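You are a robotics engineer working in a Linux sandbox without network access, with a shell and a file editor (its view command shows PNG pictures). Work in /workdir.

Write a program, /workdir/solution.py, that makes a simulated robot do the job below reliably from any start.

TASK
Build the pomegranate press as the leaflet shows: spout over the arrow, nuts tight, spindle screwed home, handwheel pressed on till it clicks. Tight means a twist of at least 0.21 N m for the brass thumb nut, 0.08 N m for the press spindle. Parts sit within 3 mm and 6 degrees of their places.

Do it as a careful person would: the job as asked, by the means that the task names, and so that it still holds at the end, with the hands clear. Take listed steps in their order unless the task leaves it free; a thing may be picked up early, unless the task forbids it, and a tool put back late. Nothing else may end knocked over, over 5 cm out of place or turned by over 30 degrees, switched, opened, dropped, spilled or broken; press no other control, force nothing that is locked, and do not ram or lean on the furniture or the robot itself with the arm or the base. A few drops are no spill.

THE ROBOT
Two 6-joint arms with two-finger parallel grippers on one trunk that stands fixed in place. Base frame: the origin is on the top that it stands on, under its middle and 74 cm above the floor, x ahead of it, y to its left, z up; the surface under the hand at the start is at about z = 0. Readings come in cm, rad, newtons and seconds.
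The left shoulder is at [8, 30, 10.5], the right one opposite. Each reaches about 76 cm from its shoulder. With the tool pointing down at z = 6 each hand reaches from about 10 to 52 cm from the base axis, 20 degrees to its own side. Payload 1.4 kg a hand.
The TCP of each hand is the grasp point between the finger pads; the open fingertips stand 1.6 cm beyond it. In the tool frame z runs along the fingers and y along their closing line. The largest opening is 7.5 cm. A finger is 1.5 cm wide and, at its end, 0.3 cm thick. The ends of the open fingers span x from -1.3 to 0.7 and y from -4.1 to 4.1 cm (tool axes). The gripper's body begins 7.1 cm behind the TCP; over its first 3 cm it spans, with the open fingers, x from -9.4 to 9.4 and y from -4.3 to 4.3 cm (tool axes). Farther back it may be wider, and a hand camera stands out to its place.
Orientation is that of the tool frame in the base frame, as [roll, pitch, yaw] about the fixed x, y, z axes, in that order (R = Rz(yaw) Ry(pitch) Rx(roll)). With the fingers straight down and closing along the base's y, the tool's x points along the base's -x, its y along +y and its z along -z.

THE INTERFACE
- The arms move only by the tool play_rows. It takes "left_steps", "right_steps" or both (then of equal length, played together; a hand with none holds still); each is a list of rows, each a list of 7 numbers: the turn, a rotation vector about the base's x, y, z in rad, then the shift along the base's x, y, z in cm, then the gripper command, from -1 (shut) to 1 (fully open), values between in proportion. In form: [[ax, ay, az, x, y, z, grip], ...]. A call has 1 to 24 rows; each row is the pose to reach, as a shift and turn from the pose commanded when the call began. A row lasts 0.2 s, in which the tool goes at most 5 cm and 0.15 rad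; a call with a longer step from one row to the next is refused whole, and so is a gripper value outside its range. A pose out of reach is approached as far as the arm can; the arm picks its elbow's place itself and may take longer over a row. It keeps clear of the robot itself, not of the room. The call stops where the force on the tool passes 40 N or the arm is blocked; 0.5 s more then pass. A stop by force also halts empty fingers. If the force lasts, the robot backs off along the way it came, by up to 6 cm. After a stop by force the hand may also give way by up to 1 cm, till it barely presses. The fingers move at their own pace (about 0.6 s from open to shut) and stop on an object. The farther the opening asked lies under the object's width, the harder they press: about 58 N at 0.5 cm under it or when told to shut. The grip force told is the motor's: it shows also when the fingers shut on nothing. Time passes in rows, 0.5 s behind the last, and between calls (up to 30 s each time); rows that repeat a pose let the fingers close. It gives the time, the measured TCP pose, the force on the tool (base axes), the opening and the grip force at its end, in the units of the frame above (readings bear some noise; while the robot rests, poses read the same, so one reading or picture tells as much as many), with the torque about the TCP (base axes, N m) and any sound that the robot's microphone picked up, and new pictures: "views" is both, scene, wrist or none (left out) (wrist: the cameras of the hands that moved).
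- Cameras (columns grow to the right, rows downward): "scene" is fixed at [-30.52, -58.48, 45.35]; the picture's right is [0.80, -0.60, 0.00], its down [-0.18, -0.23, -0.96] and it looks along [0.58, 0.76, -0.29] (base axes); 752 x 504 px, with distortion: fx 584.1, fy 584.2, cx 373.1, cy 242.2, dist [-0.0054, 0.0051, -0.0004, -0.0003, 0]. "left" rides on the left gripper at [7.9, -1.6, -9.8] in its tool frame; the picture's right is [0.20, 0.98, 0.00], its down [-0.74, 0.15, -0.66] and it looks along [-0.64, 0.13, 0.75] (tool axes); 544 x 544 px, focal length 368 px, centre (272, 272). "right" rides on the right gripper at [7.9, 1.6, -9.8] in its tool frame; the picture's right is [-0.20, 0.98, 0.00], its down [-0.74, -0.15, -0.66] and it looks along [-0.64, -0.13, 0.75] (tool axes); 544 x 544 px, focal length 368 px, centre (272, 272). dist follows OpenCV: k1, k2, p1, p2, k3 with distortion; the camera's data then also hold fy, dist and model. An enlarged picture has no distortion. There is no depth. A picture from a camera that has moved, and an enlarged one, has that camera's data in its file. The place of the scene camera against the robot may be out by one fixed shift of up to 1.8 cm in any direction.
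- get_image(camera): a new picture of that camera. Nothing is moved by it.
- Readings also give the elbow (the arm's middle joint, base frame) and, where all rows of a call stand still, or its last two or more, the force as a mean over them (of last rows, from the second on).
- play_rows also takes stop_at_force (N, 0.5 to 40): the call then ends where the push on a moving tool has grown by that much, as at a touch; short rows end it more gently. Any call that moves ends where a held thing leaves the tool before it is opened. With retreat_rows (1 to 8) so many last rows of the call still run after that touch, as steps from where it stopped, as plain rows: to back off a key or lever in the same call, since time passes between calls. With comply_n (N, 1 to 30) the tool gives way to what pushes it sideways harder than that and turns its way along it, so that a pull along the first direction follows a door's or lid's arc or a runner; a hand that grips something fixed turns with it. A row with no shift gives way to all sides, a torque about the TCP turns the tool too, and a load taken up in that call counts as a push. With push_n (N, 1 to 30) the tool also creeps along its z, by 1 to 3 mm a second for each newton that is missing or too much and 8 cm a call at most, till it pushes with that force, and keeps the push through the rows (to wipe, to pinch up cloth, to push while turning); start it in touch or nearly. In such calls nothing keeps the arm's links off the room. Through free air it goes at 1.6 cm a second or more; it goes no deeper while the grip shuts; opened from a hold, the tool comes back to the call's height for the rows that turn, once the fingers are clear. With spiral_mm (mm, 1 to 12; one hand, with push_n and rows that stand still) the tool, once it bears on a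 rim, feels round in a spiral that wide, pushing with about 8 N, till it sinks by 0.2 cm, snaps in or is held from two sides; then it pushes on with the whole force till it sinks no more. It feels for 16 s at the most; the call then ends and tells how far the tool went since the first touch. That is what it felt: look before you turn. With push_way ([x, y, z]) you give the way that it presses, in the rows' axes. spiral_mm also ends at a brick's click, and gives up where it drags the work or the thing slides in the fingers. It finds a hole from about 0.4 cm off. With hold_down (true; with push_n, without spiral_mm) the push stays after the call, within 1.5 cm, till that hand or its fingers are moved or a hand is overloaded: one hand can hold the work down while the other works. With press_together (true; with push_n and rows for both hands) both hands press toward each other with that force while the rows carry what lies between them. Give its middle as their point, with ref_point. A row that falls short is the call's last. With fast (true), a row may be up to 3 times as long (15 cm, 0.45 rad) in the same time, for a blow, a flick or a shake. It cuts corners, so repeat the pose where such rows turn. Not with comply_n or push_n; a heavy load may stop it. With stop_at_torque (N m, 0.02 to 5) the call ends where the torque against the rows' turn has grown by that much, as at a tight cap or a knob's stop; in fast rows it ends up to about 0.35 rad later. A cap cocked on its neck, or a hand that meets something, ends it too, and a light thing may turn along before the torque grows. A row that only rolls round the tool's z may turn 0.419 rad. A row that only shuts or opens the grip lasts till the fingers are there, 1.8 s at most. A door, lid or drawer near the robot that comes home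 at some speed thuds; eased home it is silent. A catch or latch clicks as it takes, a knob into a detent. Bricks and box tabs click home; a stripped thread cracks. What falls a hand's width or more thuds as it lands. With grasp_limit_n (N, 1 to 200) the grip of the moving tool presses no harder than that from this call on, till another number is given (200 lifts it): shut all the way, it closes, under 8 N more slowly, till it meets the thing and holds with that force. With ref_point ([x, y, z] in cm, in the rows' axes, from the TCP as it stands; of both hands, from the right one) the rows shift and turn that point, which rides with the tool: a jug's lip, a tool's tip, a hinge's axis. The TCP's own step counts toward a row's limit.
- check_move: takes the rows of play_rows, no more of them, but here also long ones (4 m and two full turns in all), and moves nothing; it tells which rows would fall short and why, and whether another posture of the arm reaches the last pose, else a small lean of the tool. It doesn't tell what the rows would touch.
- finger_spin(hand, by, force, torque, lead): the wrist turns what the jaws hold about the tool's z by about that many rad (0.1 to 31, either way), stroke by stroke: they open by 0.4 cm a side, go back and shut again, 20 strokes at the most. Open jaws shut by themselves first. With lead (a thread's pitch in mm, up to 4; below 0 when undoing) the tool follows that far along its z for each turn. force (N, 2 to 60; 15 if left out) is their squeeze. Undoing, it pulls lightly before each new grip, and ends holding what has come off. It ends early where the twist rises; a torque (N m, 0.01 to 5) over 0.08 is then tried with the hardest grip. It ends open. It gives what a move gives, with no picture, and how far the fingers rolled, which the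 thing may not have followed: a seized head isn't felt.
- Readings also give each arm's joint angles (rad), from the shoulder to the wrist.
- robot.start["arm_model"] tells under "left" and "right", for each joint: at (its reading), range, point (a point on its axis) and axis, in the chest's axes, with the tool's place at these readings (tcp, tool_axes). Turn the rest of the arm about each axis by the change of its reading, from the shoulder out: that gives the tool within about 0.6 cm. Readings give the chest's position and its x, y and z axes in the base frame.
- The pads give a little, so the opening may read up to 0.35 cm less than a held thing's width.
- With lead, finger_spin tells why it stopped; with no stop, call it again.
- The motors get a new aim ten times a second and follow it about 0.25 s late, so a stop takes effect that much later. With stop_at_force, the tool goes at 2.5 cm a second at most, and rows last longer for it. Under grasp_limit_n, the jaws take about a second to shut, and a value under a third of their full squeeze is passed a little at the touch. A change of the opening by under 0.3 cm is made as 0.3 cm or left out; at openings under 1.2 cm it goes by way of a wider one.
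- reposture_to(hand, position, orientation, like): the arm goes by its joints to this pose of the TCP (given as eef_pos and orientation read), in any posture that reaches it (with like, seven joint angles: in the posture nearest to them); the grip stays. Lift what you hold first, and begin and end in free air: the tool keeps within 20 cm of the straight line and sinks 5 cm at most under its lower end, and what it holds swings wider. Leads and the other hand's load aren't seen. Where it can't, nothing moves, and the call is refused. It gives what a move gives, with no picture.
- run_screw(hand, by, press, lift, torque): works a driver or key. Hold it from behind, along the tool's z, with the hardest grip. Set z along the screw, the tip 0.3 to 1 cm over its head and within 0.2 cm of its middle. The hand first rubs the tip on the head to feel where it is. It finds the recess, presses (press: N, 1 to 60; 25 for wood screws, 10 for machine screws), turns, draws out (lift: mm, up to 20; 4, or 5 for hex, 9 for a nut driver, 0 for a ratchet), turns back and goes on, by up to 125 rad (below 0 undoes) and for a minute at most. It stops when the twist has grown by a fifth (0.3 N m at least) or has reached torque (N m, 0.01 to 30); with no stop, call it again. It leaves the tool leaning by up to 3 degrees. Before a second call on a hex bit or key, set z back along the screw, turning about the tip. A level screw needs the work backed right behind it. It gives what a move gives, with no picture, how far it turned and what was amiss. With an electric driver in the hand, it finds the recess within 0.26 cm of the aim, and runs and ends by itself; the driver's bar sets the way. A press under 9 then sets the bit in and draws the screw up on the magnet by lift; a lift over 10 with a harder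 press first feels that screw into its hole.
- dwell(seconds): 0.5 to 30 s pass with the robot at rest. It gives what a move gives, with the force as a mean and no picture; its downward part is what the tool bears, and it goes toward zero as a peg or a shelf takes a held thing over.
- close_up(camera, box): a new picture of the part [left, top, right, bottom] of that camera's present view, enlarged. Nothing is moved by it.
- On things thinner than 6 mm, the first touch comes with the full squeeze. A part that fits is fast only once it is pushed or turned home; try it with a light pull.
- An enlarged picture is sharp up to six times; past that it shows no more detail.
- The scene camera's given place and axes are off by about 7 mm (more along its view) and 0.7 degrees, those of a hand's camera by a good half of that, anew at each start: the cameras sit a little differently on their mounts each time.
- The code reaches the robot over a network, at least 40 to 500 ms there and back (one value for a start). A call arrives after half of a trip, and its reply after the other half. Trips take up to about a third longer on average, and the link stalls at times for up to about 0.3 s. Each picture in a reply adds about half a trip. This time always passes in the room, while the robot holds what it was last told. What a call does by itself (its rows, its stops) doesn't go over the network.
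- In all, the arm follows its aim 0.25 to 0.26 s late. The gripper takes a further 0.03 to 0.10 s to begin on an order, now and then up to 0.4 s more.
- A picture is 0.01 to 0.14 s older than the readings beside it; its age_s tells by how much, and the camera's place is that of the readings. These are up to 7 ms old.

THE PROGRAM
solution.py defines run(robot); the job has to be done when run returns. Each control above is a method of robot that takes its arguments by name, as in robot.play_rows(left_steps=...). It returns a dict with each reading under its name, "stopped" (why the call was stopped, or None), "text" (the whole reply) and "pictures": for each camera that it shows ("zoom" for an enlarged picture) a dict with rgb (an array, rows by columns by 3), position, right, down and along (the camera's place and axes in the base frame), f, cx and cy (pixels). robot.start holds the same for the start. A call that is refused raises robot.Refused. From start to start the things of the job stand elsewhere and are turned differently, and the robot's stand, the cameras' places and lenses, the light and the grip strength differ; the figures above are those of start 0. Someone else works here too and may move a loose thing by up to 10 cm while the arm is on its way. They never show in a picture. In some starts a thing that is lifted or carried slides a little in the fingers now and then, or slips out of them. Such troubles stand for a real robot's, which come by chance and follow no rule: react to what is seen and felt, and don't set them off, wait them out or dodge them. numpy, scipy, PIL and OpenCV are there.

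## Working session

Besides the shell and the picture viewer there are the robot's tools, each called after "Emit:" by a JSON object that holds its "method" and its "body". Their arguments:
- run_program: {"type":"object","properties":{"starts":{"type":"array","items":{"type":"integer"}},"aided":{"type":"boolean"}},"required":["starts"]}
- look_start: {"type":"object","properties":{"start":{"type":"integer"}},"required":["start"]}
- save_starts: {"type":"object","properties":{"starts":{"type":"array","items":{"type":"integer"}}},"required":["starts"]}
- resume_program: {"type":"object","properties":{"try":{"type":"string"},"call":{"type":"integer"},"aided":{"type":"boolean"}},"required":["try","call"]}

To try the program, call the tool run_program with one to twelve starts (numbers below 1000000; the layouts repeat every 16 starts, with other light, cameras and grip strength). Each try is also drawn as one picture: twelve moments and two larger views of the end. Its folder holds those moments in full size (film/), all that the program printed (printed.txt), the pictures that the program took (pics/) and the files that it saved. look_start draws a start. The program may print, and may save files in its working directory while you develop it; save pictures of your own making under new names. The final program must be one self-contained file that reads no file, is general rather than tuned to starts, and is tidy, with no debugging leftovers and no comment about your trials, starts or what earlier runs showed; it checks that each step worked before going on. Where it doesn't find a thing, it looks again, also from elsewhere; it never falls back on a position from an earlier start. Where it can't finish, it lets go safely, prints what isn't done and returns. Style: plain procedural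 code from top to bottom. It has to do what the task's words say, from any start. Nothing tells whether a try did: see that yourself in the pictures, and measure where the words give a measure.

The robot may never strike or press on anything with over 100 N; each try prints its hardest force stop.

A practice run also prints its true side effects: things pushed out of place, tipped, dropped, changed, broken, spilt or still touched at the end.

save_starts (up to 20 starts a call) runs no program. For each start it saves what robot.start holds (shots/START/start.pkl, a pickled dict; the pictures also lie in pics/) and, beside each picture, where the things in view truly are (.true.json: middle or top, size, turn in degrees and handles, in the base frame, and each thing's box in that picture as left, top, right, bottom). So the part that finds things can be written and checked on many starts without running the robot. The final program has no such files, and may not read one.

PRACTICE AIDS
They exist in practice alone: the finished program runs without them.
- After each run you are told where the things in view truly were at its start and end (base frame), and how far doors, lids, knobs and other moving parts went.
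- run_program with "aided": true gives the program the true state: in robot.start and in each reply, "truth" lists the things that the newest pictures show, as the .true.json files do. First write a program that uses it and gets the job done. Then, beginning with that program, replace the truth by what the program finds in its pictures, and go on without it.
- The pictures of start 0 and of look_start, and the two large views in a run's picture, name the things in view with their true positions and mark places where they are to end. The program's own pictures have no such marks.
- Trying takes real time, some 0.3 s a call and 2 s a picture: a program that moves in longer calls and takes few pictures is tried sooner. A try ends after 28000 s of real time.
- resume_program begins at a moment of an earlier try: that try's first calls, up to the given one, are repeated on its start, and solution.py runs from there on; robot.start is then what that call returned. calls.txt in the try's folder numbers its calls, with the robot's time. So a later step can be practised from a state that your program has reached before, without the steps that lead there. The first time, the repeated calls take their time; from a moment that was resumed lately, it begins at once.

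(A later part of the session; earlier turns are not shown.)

```bash
cd /workdir && wc -l src/* dev/*.py && cat src/1_* src/2_* src/3_*
```

```text
   291 src/1_geometry.py
   127 src/2_parts.py
   117 src/3_state.py
   366 src/4_vision.py
   271 src/5_motion.py
   108 src/6_survey.py
   419 src/7_handling.py
   116 src/8_assembly.py
    59 dev/ba.py
    70 dev/dimfit.py
    55 dev/dimfit2.py
    28 dev/dims.py
    15 dev/e1.py
     4 dev/e10.py
    27 dev/e2.py
    33 dev/e3.py
    12 dev/e4.py
    17 dev/e5.py
     8 dev/e6.py
    16 dev/e7.py
    50 dev/e8.py
    22 dev/e9.py
     6 dev/ed.py
    32 dev/errfit.py
    44 dev/exp_base.py
    22 dev/fake.py
    51 dev/fingerfit.py
   113 dev/geo.py
    73 dev/hooks.py
    35 dev/kin.py
    11 dev/mk.py
    45 dev/off.py
    68 dev/parts_with_D.py
    21 dev/replay.py
    18 dev/tools.py
    19 dev/truth.py
  2789 total
"""Builds the pomegranate press, step by step as its leaflet shows.

Every part is a small solid model whose edges are fitted to the pictures of the
hand cameras.  One Kalman filter holds the poses of the parts together with the
errors of the arms and of the camera mounts, so that each picture also corrects
the hand.  Lengths are in cm, angles in rad; poses are 4 x 4 matrices.
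"""
import functools

import cv2
import numpy as np
from numpy.linalg import inv, norm
from scipy.sparse.csgraph import dijkstra
from scipy.spatial import ConvexHull
from scipy.spatial.transform import Rotation

DEG = np.pi / 180


# ---------------------------------------------------------------- poses

def turn(axis, angle):
    """A turn about x, y or z (0, 1, 2); the angle may be an array."""
    i, j = (axis + 1) % 3, (axis + 2) % 3
    pose = np.zeros(np.shape(angle) + (4, 4)) + np.eye(4)
    pose[..., i, i] = pose[..., j, j] = np.cos(angle)
    pose[..., j, i], pose[..., i, j] = np.sin(angle), -np.sin(angle)
    return pose


def shift(x=0.0, y=0.0, z=0.0):
    """A shift; its parts may be arrays."""
    pose = np.zeros(np.shape(x + y + z) + (4, 4)) + np.eye(4)
    pose[..., 0, 3], pose[..., 1, 3], pose[..., 2, 3] = x, y, z
    return pose


def twist(six):
    """The pose of a rotation vector followed by a shift."""
    pose = shift(*six[3:])
    pose[:3, :3] = Rotation.from_rotvec(six[:3]).as_matrix()
    return pose


def untwist(pose):
    return np.concatenate([Rotation.from_matrix(pose[..., :3, :3]).as_rotvec(), pose[..., :3, 3]], -1)


def adjoint(pose):
    """Carries small twists from the pose's own frame into its parent's."""
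    axes = pose[:3, :3]
    return np.block([[axes, np.zeros((3, 3))], [np.cross(pose[:3, 3], axes.T).T, axes]])


def carry(pose, points):
    return points @ np.swapaxes(pose[..., :3, :3], -1, -2) + pose[..., None, :3, 3]


def unit(vectors):
    return vectors / (norm(vectors, axis=-1, keepdims=True) + 1e-12)


def tilt_of(pose):
    return np.arccos(np.clip(pose[..., 2, 2], -1, 1))


# ---------------------------------------------------------------- the arms

SIDES = {"left": 1.0, "right": -1.0}
JOINT_LOW = np.array([-2.583, -1.536, 0.035, -1.536, 0.035, -2.059])
JOINT_HIGH = np.array([3.019, 2.059, 3.054, 1.536, 3.107, 2.059])
UPPER_ARM, FOREARM, WRIST, HAND = 26.4, (24.5, 0, 6.0), 7.4, (4.4, 0, 16.63)
DOWN = turn(1, np.pi)
MOUNT = {"left": twist([-0.5995, -0.4878, 1.3024, 7.86, -1.625, -9.795]),
         "right": twist([-0.5147, -0.6324, 1.6887, 7.86, 1.625, -9.795])}


def links(side, joints):
    """Frames of the shoulder, the elbow, the forearm's end, the wrist and the tool."""
    sign, q = SIDES[side], np.moveaxis(joints, -1, 0)
    shoulder = shift(6, 30 * sign, 10.5) @ turn(2, -sign * q[0]) @ shift(2) @ turn(1, q[1])
    elbow = shoulder @ shift(z=UPPER_ARM) @ turn(1, q[2] - np.pi / 2)
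    forearm = elbow @ shift(*FOREARM) @ turn(1, q[3] - np.pi / 2)
    wrist = forearm @ shift(z=-WRIST) @ turn(0, sign * (q[4] - np.pi / 2))
    return shoulder, elbow, forearm, wrist, wrist @ turn(2, sign * q[5]) @ DOWN @ shift(*HAND)


def forward(side, joints):
    return links(side, joints)[-1]


def inverse(side, tool):
    """Joint angles for tool poses; nan where they are out of reach."""
    sign = SIDES[side]
    x, y, z = np.moveaxis(tool[..., :3, 3] - tool[..., :3, :3] @ HAND - [6, 30 * sign, 10.5], -1, 0)
    swing = np.arctan2(y, x)
    axes = turn(2, -swing) @ tool @ DOWN
    pitch = np.arctan2(axes[..., 0, 2], axes[..., 2, 2])
    out, up = np.hypot(x, y) - 2 + WRIST * np.sin(pitch), z + WRIST * np.cos(pitch)
    a, b, c = UPPER_ARM, norm(FOREARM), np.hypot(out, up)
    c = np.where((c < a + b - 0.15) & (c > 9) & (np.hypot(x, y) > 5), c, np.nan)
    shoulder = np.arctan2(out, up) - np.arccos((a * a + c * c - b * b) / (2 * a * c))
    elbow = np.pi - np.arccos((a * a + b * b - c * c) / (2 * a * b)) + np.arctan2(FOREARM[2], FOREARM[0])
    return np.stack([-sign * swing, shoulder, elbow, pitch + np.pi - shoulder - elbow,
                     np.pi / 2 - sign * np.arcsin(np.clip(axes[..., 1, 2], -1, 1)),
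                     sign * np.arctan2(axes[..., 1, 0], axes[..., 1, 1])], -1)


def joint_room(joints):
    """How far the joints are from their nearest limit; below zero if out of reach."""
    room = np.minimum(joints - JOINT_LOW, JOINT_HIGH - joints) - [0.6, 0, 0, 0, 0.3, 0]
    return np.nan_to_num(room.min(-1), nan=-1.0)


def tool_jacobian(side, joints):
    """The tool's twist, in its own frame, for each joint."""
    return untwist(inv(forward(side, joints)) @ forward(side, joints + 1e-5 * np.eye(6))).T / 1e-5


# ---------------------------------------------------------------- the gripper's shape

# Cuts through a finger in the tool frame: z, back x, front x, thickness.
FINGER = np.array([[1.56, -0.5, 0.58, 0.27], [0.0, -1.78, 0.67, 0.47], [-1.36, -2.9, 0.74, 0.66],
                   [-3.27, -4.5, 0.79, 1.4], [-5.0, -7.3, 0.82, 2.2], [-5.7, -8.6, 0.82, 2.6],
                   [-7.1, -8.6, 0.82, 2.6]])


@functools.lru_cache(maxsize=None)
def hand_balls(side, opening):
    """Balls (x, y, z, radius) that fill the gripper and its camera."""
    balls = []
    for z in (1.42, 1.05, 0.65, 0.2, -0.3, -0.85, -1.6, -2.5, -3.5, -4.6, -6.1):
        back, front, thick = (np.interp(-z, -FINGER[:, 0], FINGER[:, k]) for k in (1, 2, 3))
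        radius, count = thick / 2, int((front - back - thick) / (0.25 + thick * 0.6)) + 2
        balls += [(x, sign * (opening / 2 + radius), z, radius) for sign in (1, -1)
                  for x in np.linspace(back + radius, front - radius, count)]
    balls += [(x, y, -8.3, 1.8) for x in (-7.8, -5.5, -3.1, -0.8) for y in (-2.8, 0, 2.8)]
    balls += [(-4.4, 0, z, 3.7) for z in (-11.5, -14.0, -16.6)]
    balls += [(x, -0.2 * x * SIDES[side], z, r) for x, z, r in ((2.5, -12, 1.4), (5.5, -11.3, 1.4), (8.6, -10.6, 2.1))]
    return np.array(balls)


@functools.lru_cache(maxsize=None)
def hand_hulls(opening):
    """The gripper as convex pieces, each given by its planes."""
    pieces = [[(x, sign * (opening / 2 + y), z) for z, back, front, thick in FINGER[cuts]
               for x in (back, front) for y in (0, thick)]
              for sign in (1, -1) for cuts in ([0, 1, 2], [2, 3], [3, 4, 6])]
    pieces.append([(x, y, z) for x in (-9.4, 0.2) for y in (-4.7, 4.7) for z in (-5.8, -24)])
    return [np.unique(ConvexHull(piece).equations.round(5), axis=0) for piece in pieces]


def hidden_by_hand(opening, eye, points):
    """Which points the gripper hides from the eye; all in the tool frame."""
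    hidden = np.zeros(len(points), bool)
    for planes in hand_hulls(round(opening, 1)):
        rate = (points - eye) @ planes[:, :3].T + 1e-9
        meet = (0.1 - planes[:, :3] @ eye - planes[:, 3]) / rate
        hidden |= np.where(rate < 0, meet, 0).max(1).clip(0) < np.where(rate > 0, meet, 1).min(1).clip(max=1)
    return hidden


def finger_edges():
    """The outline of the wide open fingers as the hand's camera sees it: points and directions."""
    corners = np.array([[0.53, 0, 1.53], [0.59, 0.26, 1.57], [0.74, 0.66, -1.36], [0.8, 1.75, -4.1],
                        [-0.49, 0, 1.51], [-1.75, 0, 0.04], [-3.1, 0.06, -1.62]]) + [0, 3.75, 0]
    rows = [np.r_[(corners[a] + t * (corners[b] - corners[a])) * mirror, (corners[b] - corners[a]) * mirror]
            for a, b, count in ((0, 1, 2), (1, 2, 10), (2, 3, 14), (0, 4, 3), (4, 5, 8), (5, 6, 6))
            for t in (np.arange(count) + 0.5) / count for mirror in ([1, 1, 1], [1, -1, 1])]
    return np.c_[rows, np.ones(len(rows))]


# ---------------------------------------------------------------- solids

def slab(half_x, half_y, corner, low, high, hole=0.0, at=np.eye(4), edges="tbs", solid=True, bevel=0.04):
    """An upright prism with round corners and perhaps a round hole.

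    edges names what shows in a picture: t top, b bottom, s sides, T and B the
    hole's top and bottom, c the top as the rim of a cut-out.
    """
    return dict(half=(half_x, half_y), corner=corner, low=low, high=high, hole=hole, at=at, edges=edges,
                solid=solid, bevel=bevel, middle=(at @ [0, 0, (low + high) / 2, 1])[:3],
                radius=norm([np.hypot(half_x - corner, half_y - corner) + corner, (high - low) / 2]))


def disc(radius, low, high, **more):
    return slab(radius, radius, radius, low, high, **more)


def slab_distance(piece, points):
    """Signed distance of points, given in the slab's frame."""
    x, y, z = points[..., 0], points[..., 1], points[..., 2]
    u, v = np.abs(x) - piece["half"][0] + piece["corner"], np.abs(y) - piece["half"][1] + piece["corner"]
    flat = np.hypot(u.clip(0), v.clip(0)) + np.maximum(u, v).clip(max=0) - piece["corner"]
    if piece["hole"]:
        flat = np.maximum(flat, piece["hole"] - np.hypot(x, y))
    flat, tall = flat + piece["bevel"], np.maximum(piece["low"] - z, z - piece["high"]) + piece["bevel"]
    return np.hypot(flat.clip(0), tall.clip(0)) + np.maximum(flat, tall).clip(max=0) - piece["bevel"]


@functools.lru_cache(maxsize=None)
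def outline(half_x, half_y, corner, step):
    """Points round a rectangle with round corners, with their outward normals."""
    points, normals = [], []
    for k, signs in enumerate(((1, 1), (-1, 1), (-1, -1), (1, -1))):
        centre = np.multiply(signs, (half_x - corner, half_y - corner))
        count = max(int(corner * np.pi / 2 / step + 0.7), 3 * (corner >= min(half_x, half_y)))
        for angle in (k + (np.arange(count) + 0.5) / max(count, 1)) * np.pi / 2:
            normals.append(np.array([np.cos(angle), np.sin(angle)]))
            points.append(centre + corner * normals[-1])
        normal = np.array([np.cos((k + 1) * np.pi / 2), np.sin((k + 1) * np.pi / 2)])
        length = 2 * ((half_x, half_y)[k % 2] - corner)
        count = int(length / step + 0.7)
        for way in (np.arange(count) + 0.5) / max(count, 1) * length:
            normals.append(normal)
            points.append(centre + corner * normal + way * np.array([-normal[1], normal[0]]))
    return np.pad(np.reshape(points, (-1, 2)), ((0, 0), (0, 1))), np.pad(np.reshape(normals, (-1, 2)), ((0, 0), (0, 1)))


def slab_edges(piece, eye, step):
    """Edge samples that face the eye: point, direction and weight (outlines count more than creases)."""
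    rows, corner, up = [np.zeros((0, 7))], piece["corner"], np.array([0.0, 0, 1])
    for letter in piece["edges"].replace("s", ""):
        size = (piece["hole"],) * 3 if letter in "TB" else (*piece["half"], corner)
        points, wall = outline(*size, step)
        face = -up if letter in "bB" else up
        points = points + up * piece["low" if letter in "bB" else "high"]
        wall = wall if letter in "tb" else -wall
        along, view = np.cross(wall, face), unit(eye - points)
        least, most = np.sort([(view * wall).sum(1), view @ face], axis=0)
        out = unit(np.cross(along, view))
        out *= np.sign((out * (wall + face)).sum(1))[:, None]
        out[least > 0] = unit(wall + face)[least > 0]
        crease = 0.35 * (least > 0.08) if letter in "tb" else 0.7
        weight = np.where(least > 0, crease * (piece["bevel"] < 0.3), most > 0)
        rows.append(np.c_[points + piece["bevel"] * (out - wall - face), along, weight][weight > 0])
    if "s" in piece["edges"]:
        count = max(1, int((piece["high"] - piece["low"]) / step + 0.3))
        heights = np.interp(np.arange(count) + 0.5, (0, count), (piece["low"], piece["high"]))
        for signs in np.array([(1, 1), (-1, 1), (-1, -1), (1, -1)]):
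            centre = signs * np.subtract(piece["half"], corner)
            view = eye[:2] - centre
            angles = np.arctan2(view[1], view[0]) + np.array([1, -1]) * np.arccos(min(1, corner / norm(view)))
            lines = [(out, 1.0) for out in np.c_[np.cos(angles), np.sin(angles)]
                     if min(out * signs) >= 0 and norm(view) > corner]
            if corner < min(0.2, *piece["half"]) and min(view * signs) > 0.15 * norm(view):
                lines.append((unit(signs), 0.35))
            rows += [np.c_[np.tile(centre + corner * out, (count, 1)), heights, np.tile([0, 0, 1, weight], (count, 1))]
                     for out, weight in lines]
    return np.vstack(rows)


def hidden_by(solids, eye, points, grow):
    """Which points the slabs, grown a little, hide from the eye; all in the model's frame."""
    hidden = np.zeros(len(points), bool)
    for piece in solids:
        if piece["solid"] and len(points):
            frame = inv(piece["at"])
            start = carry(frame, eye[None])[0]
            rays, pad = carry(frame, points) - start + 1e-9, max(grow, 0)
            box = np.array([[-piece["half"][0], -piece["half"][1], piece["low"]], [*piece["half"], piece["high"]]])
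            meet = (box[:, None] + [[[-pad]], [[pad]]] - start) / rays
            first = meet.min(0).max(1).clip(0)
            last = np.minimum(meet.max(0).min(1), 1 - (3 * pad + 0.02) / norm(rays, axis=1))
            near = np.flatnonzero((first < last) & ~hidden)
            ways = first[near, None] + (last - first)[near, None] * np.linspace(0.02, 0.98, 16)
            hidden[near] = slab_distance(piece, start + ways[..., None] * rays[near, None]).min(1) < grow
    return hidden


def model_edges(solids, eye, step):
    """The edge samples of a model that the eye sees; all in the model's frame."""
    step, rows = 1.25 ** round(np.log(step) / np.log(1.25)), []
    for piece in solids:
        edges = slab_edges(piece, carry(inv(piece["at"]), eye[None])[0], step)
        rows.append(np.c_[carry(piece["at"], edges[:, :3]), edges[:, 3:6] @ piece["at"][:3, :3].T, edges[:, 6]])
    edges = np.vstack(rows)
    return edges[~hidden_by(solids, eye, edges[:, :3], -0.03)]


def model_balls(solids):
    """Balls (x, y, z, radius) that line a model's surface."""
    balls = []
    for piece in solids:
        if piece["solid"]:
            radius = min(*piece["half"], (piece["high"] - piece["low"]) / 2, 0.6)
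            points, normals = outline(*piece["half"], piece["corner"], 1.2)
            low, high = piece["low"] + radius, piece["high"] - radius
            for z in np.linspace(low, high, int((high - low) / 1.2 + 1.7)):
                balls.append(np.c_[carry(piece["at"], points - radius * normals + [0, 0, z]), np.full(len(points), radius)])
    return np.vstack(balls)


# ---------------------------------------------------------------- the parts

ROUND = 24      # a round part looks the same after any turn; it is planned in this many steps
# Ranges of log(red / green), log(green / blue) and log(green) against the gripper's grey.
RED, BLACK = [(0.45, 1.5), (-0.3, 0.2), (-1.0, 0.7)], [(-0.17, 0.15), (-0.2, 0.15), (-1.1, 0.35)]
STEEL, BRASS = [(-0.35, 0.17), (-0.2, 0.15), (-0.1, 1.8)], [(0.0, 0.6), (0.75, 1.7), (-0.4, 1.8)]
WHITE, BRIGHT_STEEL = [(-0.15, 0.25), (-0.15, 0.35), (0.3, 3)], [(-0.35, 0.22), (-0.2, 0.25), (-0.1, 1.8)]
OAK, PINE = [(0.1, 0.65), (0.18, 0.72), (-0.6, 0.9)], [(-0.02, 0.28), (0.1, 0.45), (0.15, 1.6)]


def kind_of(solids, colour, folds=1, two_ended=False, rests=(), perch=0.03, share=0.5, painted=None):
    """A model with the turns about z that leave it alike (folds), the ways in which it can lie besides
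    standing, how high it may perch on other things, the share of its edges that a picture has to show, and
    how many of its solids have the colour."""
    balls = model_balls(solids) if colour else np.zeros((1, 4))
    middle = (balls[:, :3].min(0) + balls[:, :3].max(0)) / 2
    alike = turn(2, np.arange(folds) * 2 * np.pi / folds)
    if two_ended:
        alike = np.vstack([alike, alike @ shift(z=2 * middle[2]) @ DOWN])
    return dict(solids=solids, colour=colour, folds=folds, alike=alike, rests=[np.eye(4), *rests], perch=perch,
                share=share, balls=balls, skin=model_balls(solids[:painted])[:, :3] if colour else None,
                middle=middle, radius=(norm(balls[:, :3] - middle, axis=1) + balls[:, 3]).max())


def lying(height, tilt, along):
    """The pose of a part that is tipped over by tilt, with the point along its axis at this height."""
    return shift(z=height) @ turn(0, tilt * DEG) @ shift(z=-along)


def cut_out(half_x, half_y, corner, top, at):
    return slab(half_x, half_y, corner, top - 0.5, top, at=at, edges="c", solid=False, bevel=0)


def moved_by(solids, pose):
    return [dict(piece, at=pose @ piece["at"], middle=carry(pose, piece["middle"][None])[0]) for piece in solids]


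POSTS = [shift(-9.2), shift(9.2)]
SLOTS = [turn(2, k * np.pi / 4) @ shift(y=4.4) for k in range(8)]
RACK_PLACES = [shift(x, y, 0.5) for x in (-6.75, -2.25, 2.25, 6.75) for y in (-2.4, 2.4)]
BLOCK_PLACES = [shift(0.6, y, 2.5) for y in (-2, 2)]
KINDS = {
    "base": kind_of([slab(11, 7.5, 2, 2.8, 4, bevel=0.15), slab(10.6, 7.1, 1.8, 0, 3, edges="")] + [piece for at in POSTS for piece in (
        disc(1.1, 3.9, 5.2, at=at, edges=""), disc(0.75, 5.2, 16, at=at, edges="ts"),
        disc(0.4, 16, 19.6, at=at, edges="ts", bevel=0.1))]
                    + [slab(0.6, 0.3, 0.05, 4, 4.8, at=at @ shift(y=3.05), edges="") for at in SLOTS[1::2]], RED, 2, painted=1),
    "pan": kind_of([disc(7, 0, 2.15, hole=6.72, edges="tbsT"), disc(6.9, 0, 0.3, edges=""),
                    disc(0.55, 7, 9.4, at=shift(z=0.85) @ turn(0, np.pi / 2), edges="ts")]
                   + [slab(0.4, 0.35, 0.05, 0, 1.4, at=at @ shift(y=1.9), edges="") for at in SLOTS[1::2]], STEEL),
    "floor": kind_of([disc(5.7, 0, 1.65, hole=3.35, edges=""), disc(3.5, 0, 0.4, edges=""),
                      disc(5.7, 0, 1.75, hole=3.35, edges="tbsT", bevel=0.08, solid=False)]
                     + [cut_out(1.48, 0.43, 0.02, 1.65, at) for at in SLOTS], BLACK, 8),
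    "stave": kind_of([slab(1.45, 0.385, 0.06, 0, 7.5, bevel=0.06)], OAK, 2, True, [lying(0.39, 90, 3.75)], perch=0.1),
    "hoop": kind_of([disc(5.56, 0, 1.8, hole=5.25, bevel=0.08), disc(5.5, 1.45, 1.8, hole=4.07, edges="T")], STEEL, ROUND),
    "plunger": kind_of([disc(3.85, 0, 1.3, bevel=0.1), disc(1.1, 1.3, 8.27, edges="ts")], PINE, ROUND,
                       rests=[lying(2.6, 111.5, 3.8)]),
    "bar": kind_of([slab(10.9, 1.7, 1.56, 0, 1.57, bevel=0.1), cut_out(0.65, 0.65, 0.65, 1.57, shift())]
                   + [cut_out(0.49, 0.49, 0.49, 1.57, at) for at in POSTS], RED, 2),
    "washer": kind_of([disc(1.2, 0, 0.25, hole=0.43, edges="tbT")], STEEL, ROUND, True),
    "nut": kind_of([disc(1.38, 0.64, 2, hole=0.4, edges="tbsT"), disc(0.96, 0, 0.66, hole=0.4, edges="bsB")], BRASS, ROUND,
                   rests=[lying(1.38, 90, 1.2), lying(0, 180, 2)], perch=0.1),
    "spindle": kind_of([disc(0.54, 0, 4.4, edges="bs", bevel=0.12), disc(1.38, 4.4, 6), disc(0.5, 6, 7, edges="ts", bevel=0.08)],
                       BRIGHT_STEEL, ROUND, rests=[lying(1.2, 80, 3.7)], perch=0.1, share=0.45),
    "wheel": kind_of([disc(3.56, 0, 0.86, hole=2.63, edges="tbTB", bevel=0.42), disc(2.8, 0.2, 0.7, edges=""),
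                      disc(1.2, 0, 2.36, edges="ts", bevel=0.3)], BLACK, ROUND),
    "rack": kind_of([slab(9.5, 4, 1.05, 0, 1.9)], PINE, 2),
    "block": kind_of([slab(8.5, 4, 0.6, 0, 1.72), cut_out(0.68, 0.68, 0.68, 1.72, shift(5.75))]
                     + [slab(2, 0.3, 0.05, -0.8, 0, at=at, edges="") for at in BLOCK_PLACES], PINE),
    # What stands round the kit: its leaflet on a stand, and the wall with the other kit's housing and leaflet.
    "leaflet": kind_of([slab(21.2, 16, 0.05, -0.3, 0, at=turn(0, 61.5 * DEG) @ shift(y=16), edges="t")]
                       + [slab(21, 2, 0.1, 0, 1.8 * y - 4, at=shift(y=y), edges="") for y in (5, 9, 13, 17)], WHITE, painted=1),
    "housing": kind_of([slab(7.3, 8.2, 1.2, 0, 9.7)], WHITE, 2),
    "wall": kind_of([slab(110, 3, 0.1, 0, 70, at=shift(y=3), edges=""),
                     slab(25, 16, 0.1, -3, 0, at=shift(78, -20.5) @ turn(0, 61.5 * DEG) @ shift(y=16), edges="")], None),
}
for holder, part, places, colour in (("rack", "stave", RACK_PLACES, OAK), ("block", "washer", BLOCK_PLACES, PINE)):
    KINDS["full " + holder] = kind_of(KINDS[holder]["solids"] + [piece for place in places for piece in moved_by(
        KINDS[part]["solids"], place)], colour, KINDS[holder]["folds"])


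def pinches(places, width, pitches, depths, free=35):
    """Ways to grip a part: rows of tool pose in the part's frame, width between the pads, and cost.

    At each place the pads close along y.  The tool is pitched about that line, at little cost up to free
    degrees, and the place lies depth beyond the TCP.
    """
    return [(place @ turn(1, -pitch * DEG) @ DOWN @ shift(0.35 - 0.3 * depth, 0, -depth), width,
             0.25 * (pitch / free) ** 2 + 1.2 * (depth - depths[0]) + cost)
            for place, cost in places for pitch in pitches for depth in depths]


def round_the_wall(radius, height, angles):
    return [(turn(2, angle * DEG) @ shift(0, radius, height) @ turn(2, flip), 0) for angle in angles for flip in (0, np.pi)]


SLIGHT, STEEP, ALL_ROUND = range(-30, 31, 10), range(-40, 71, 10), range(-150, 151, 10)
GRASPS = {
    "pan": pinches(round_the_wall(6.86, 1.5, range(0, 360, 15)), 0.35, range(-45, 46, 15), (0.6, 0.9), 20),
    "floor": pinches(round_the_wall(4.5, 1.25, (0, 22.5)), 2.45, range(-40, 41, 10), (1.0, 1.25), 20),
    "stave": pinches([(shift(z=6.8), 0)], 0.77, STEEP, (0.5, 0.8, 1.1), 25)
             + pinches([(shift(z=6.5) @ turn(2, np.pi / 2), 1.5)], 2.9, ALL_ROUND, (0.8, 1.3), 70),
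    "hoop": pinches(round_the_wall(4.78, 1.55, (0,)), 1.6, range(-40, 41, 10), (0.3, 0.6), 20),
    "plunger": pinches([(shift(z=z), 0) for z in (7.2, 6.2, 5.2)], 2.2, range(-110, 111, 10), (0.3, 0.8)),
    "bar": pinches([(shift(x, 0, 0.95), (x / 2.5) ** 2) for x in range(-6, 7)], 3.4, range(-60, 61, 10), (0.65, 0.9), 50),
    "washer": pinches([(shift(z=0.125), 0)], 2.4, STEEP, (1.0, 1.2, 1.35)),
    "nut": pinches([(shift(z=1.35), 0)], 2.76, ALL_ROUND, (0.6, 0.9), 50),
    "spindle": pinches([(shift(z=5.2), 0)], 2.8, ALL_ROUND, (0.5, 0.9, 1.2), 50)
               + pinches([(shift(z=z), 4 - z / 2) for z in (3.4, 2.2, 1.0)], 1.2, ALL_ROUND, (1.1, 1.35), 50),
    "wheel": pinches([(shift(z=1.75), 0)], 2.4, STEEP, (0.85, 1.05, 1.25)),
}


def fitting(entry, rise, lift=3.0, drop=0.0, thread=0.0, searches=(0.25, 0.35, 0.5)):
    """How a part goes in: from this high over its place it meets others, the hand comes from rise above and has
    lifted it by lift, it is let go drop above its place, and its thread, if any, has this pitch.  searches are the
    radii in which to feel for the way in, one after the other; 0 stands for the robot's own search."""
    return dict(entry=entry, rise=rise, lift=lift, drop=drop, thread=thread, searches=searches)


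FITTINGS = {"pan": fitting(0.7, 5), "floor": fitting(1.85, 5), "stave": fitting(1.3, 9, 9), "hoop": fitting(1.45, 3.5),
            "plunger": fitting(6.6, 8.5, 5), "bar": fitting(3.6, 4.8),
            "washer": fitting(1.95, 3.2, drop=0.8, searches=(0, 0, 0)),
            "nut": fitting(0.95, 2.5, thread=0.125, searches=(0, 0, 0)),
            "spindle": fitting(1.0, 2.5, thread=0.175, searches=(0, 0, 0)),
            "wheel": fitting(1.0, 2.5, drop=0.3, searches=(0, 0, 0))}


# ---------------------------------------------------------------- what is known

WORLD = {}      # the robot, the filter's covariance and a few settings
ARMS = {}       # readings, commands and calibration of each arm
THINGS = []     # what has been found, each with its pose
WOBBLE = np.repeat([0.25 * DEG, 0.13], 3)       # the part of the hand's error that changes with posture


class Trouble(Exception):
    """A step has not worked."""


def add_states(spread):
    """Gives the filter further unknowns; returns where they begin."""
    count = len(WORLD["cov"])
    WORLD["cov"] = np.pad(WORLD["cov"], (0, len(spread)))
    WORLD["cov"][count:, count:] = np.diag(np.square(spread))
    return count


def begin(robot):
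    WORLD.update(robot=robot, cov=np.zeros((0, 0)), random=np.random.default_rng(0), keep_out=[], decoys=[])
    THINGS.clear()
    for side in SIDES:
        # Unknowns of an arm: joint offsets, wobble of the hand, place of the camera.
        first = add_states(np.r_[np.array([1.2, 1.2, 1.2, 2.5, 2.5, 3.0]) * DEG, WOBBLE, [0.4 * DEG] * 3, 0.3, 0.3, 0.5])
        read = read_pose(robot.start, side)
        ARMS[side] = dict(first=first, offsets=np.zeros(6), wobble=np.zeros(6), mount=MOUNT[side], load=None,
                          joints=inverse(side, read), seen_at=inverse(side, read), command=read, grip=7.5, opening=7.5,
                          lead=np.tile([0, 0.33 * DEG], (6, 1)), lead_cov=np.tile(np.diag([0.3 * DEG, 0.2 * DEG]) ** 2, (6, 1, 1)),
                          way=np.zeros(6), astray=False,
                          origin=robot.start["pictures"][side]["position"] - (read @ MOUNT[side])[:3, 3])


def read_pose(reply, side):
    pose = shift(*reply[side + "_eef_pos"])
    pose[:3, :3] = Rotation.from_euler("xyz", reply[side + "_orientation"]).as_matrix()
    return pose


def tool_at(side, joints=None):
    """Where the tool truly is at these joint readings (the present ones if none are given)."""
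    arm = ARMS[side]
    return forward(side, (arm["joints"] if joints is None else joints) + arm["offsets"]) @ twist(arm["wobble"])


def joints_for(side, tool):
    """The joint readings at which the tool truly has this pose."""
    return inverse(side, tool @ inv(twist(ARMS[side]["wobble"]))) - ARMS[side]["offsets"]


def pose_of(thing):
    """A held thing's pose is kept in the tool frame, any other in the base frame."""
    return tool_at(thing["hand"]) @ thing["pose"] if thing["hand"] else thing["pose"]


def middle_of(kind, pose):
    return carry(pose, KINDS[kind]["middle"][None])[0]


def spread_of(pose, tilt, spin, flat, tall):
    """Covariance of a pose in its own frame, from spreads along the axes of its parent frame."""
    axes = np.kron(np.eye(2), pose[:3, :3])
    return axes.T @ np.diag(np.square([tilt * DEG, tilt * DEG, spin * DEG, flat, flat, tall])) @ axes


def set_pose(thing, pose, cov, hand=None):
    """Starts a thing's pose afresh."""
    own = slice(thing["first"], thing["first"] + 6)
    WORLD["cov"][own] = WORLD["cov"][:, own] = 0
    thing.update(pose=pose, hand=hand, lost=False)
    loosen(thing, cov)


def loosen(thing, cov):
    """Makes a thing's pose less certain; the spin of a round thing is no unknown."""
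    own, free = slice(thing["first"], thing["first"] + 6), np.ones(6)
    free[2] = KINDS[thing["kind"]]["folds"] != ROUND
    WORLD["cov"][own, own] += cov * np.outer(free, free)


def add_thing(kind, pose, cov):
    THINGS.append(dict(kind=kind, first=add_states(np.zeros(6)), placed=False, fixed=False, misses=0))
    set_pose(THINGS[-1], pose, cov)
    return THINGS[-1]


def tie(thing, pose, rates, hand=None):
    """Gives a thing a pose whose error follows the filter's other unknowns at these rates."""
    own, shared = slice(thing["first"], thing["first"] + 6), rates @ WORLD["cov"]
    shared[:, own] = shared @ rates.T
    WORLD["cov"][own], WORLD["cov"][:, own] = shared, shared.T
    thing.update(pose=pose, hand=hand)


def attach(anchor, kind, offset, spreads):
    """Adds a thing that lies at this offset from another, give or take the spreads."""
    thing = add_thing(kind, np.eye(4), np.zeros((6, 6)))
    tie(thing, anchor["pose"] @ offset, adjoint(inv(offset)) @ own_rates(anchor["first"]))
    loosen(thing, spread_of(thing["pose"], *spreads))
    return thing


def own_rates(first):
    return np.eye(len(WORLD["cov"]))[first:first + 6]


def things_of(kind):
    return [thing for thing in THINGS if thing["kind"] == kind and not thing["lost"]]


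def obstacles(ignore=()):
    """The solids and poses of the robot's body and of all known things that stand about."""
    return [(ROBOT_BODY, np.eye(4))] + [(KINDS[thing["kind"]]["solids"], thing["pose"]) for thing in THINGS
                                        if not (thing["hand"] or thing["lost"] or any(thing is other for other in ignore))]
```

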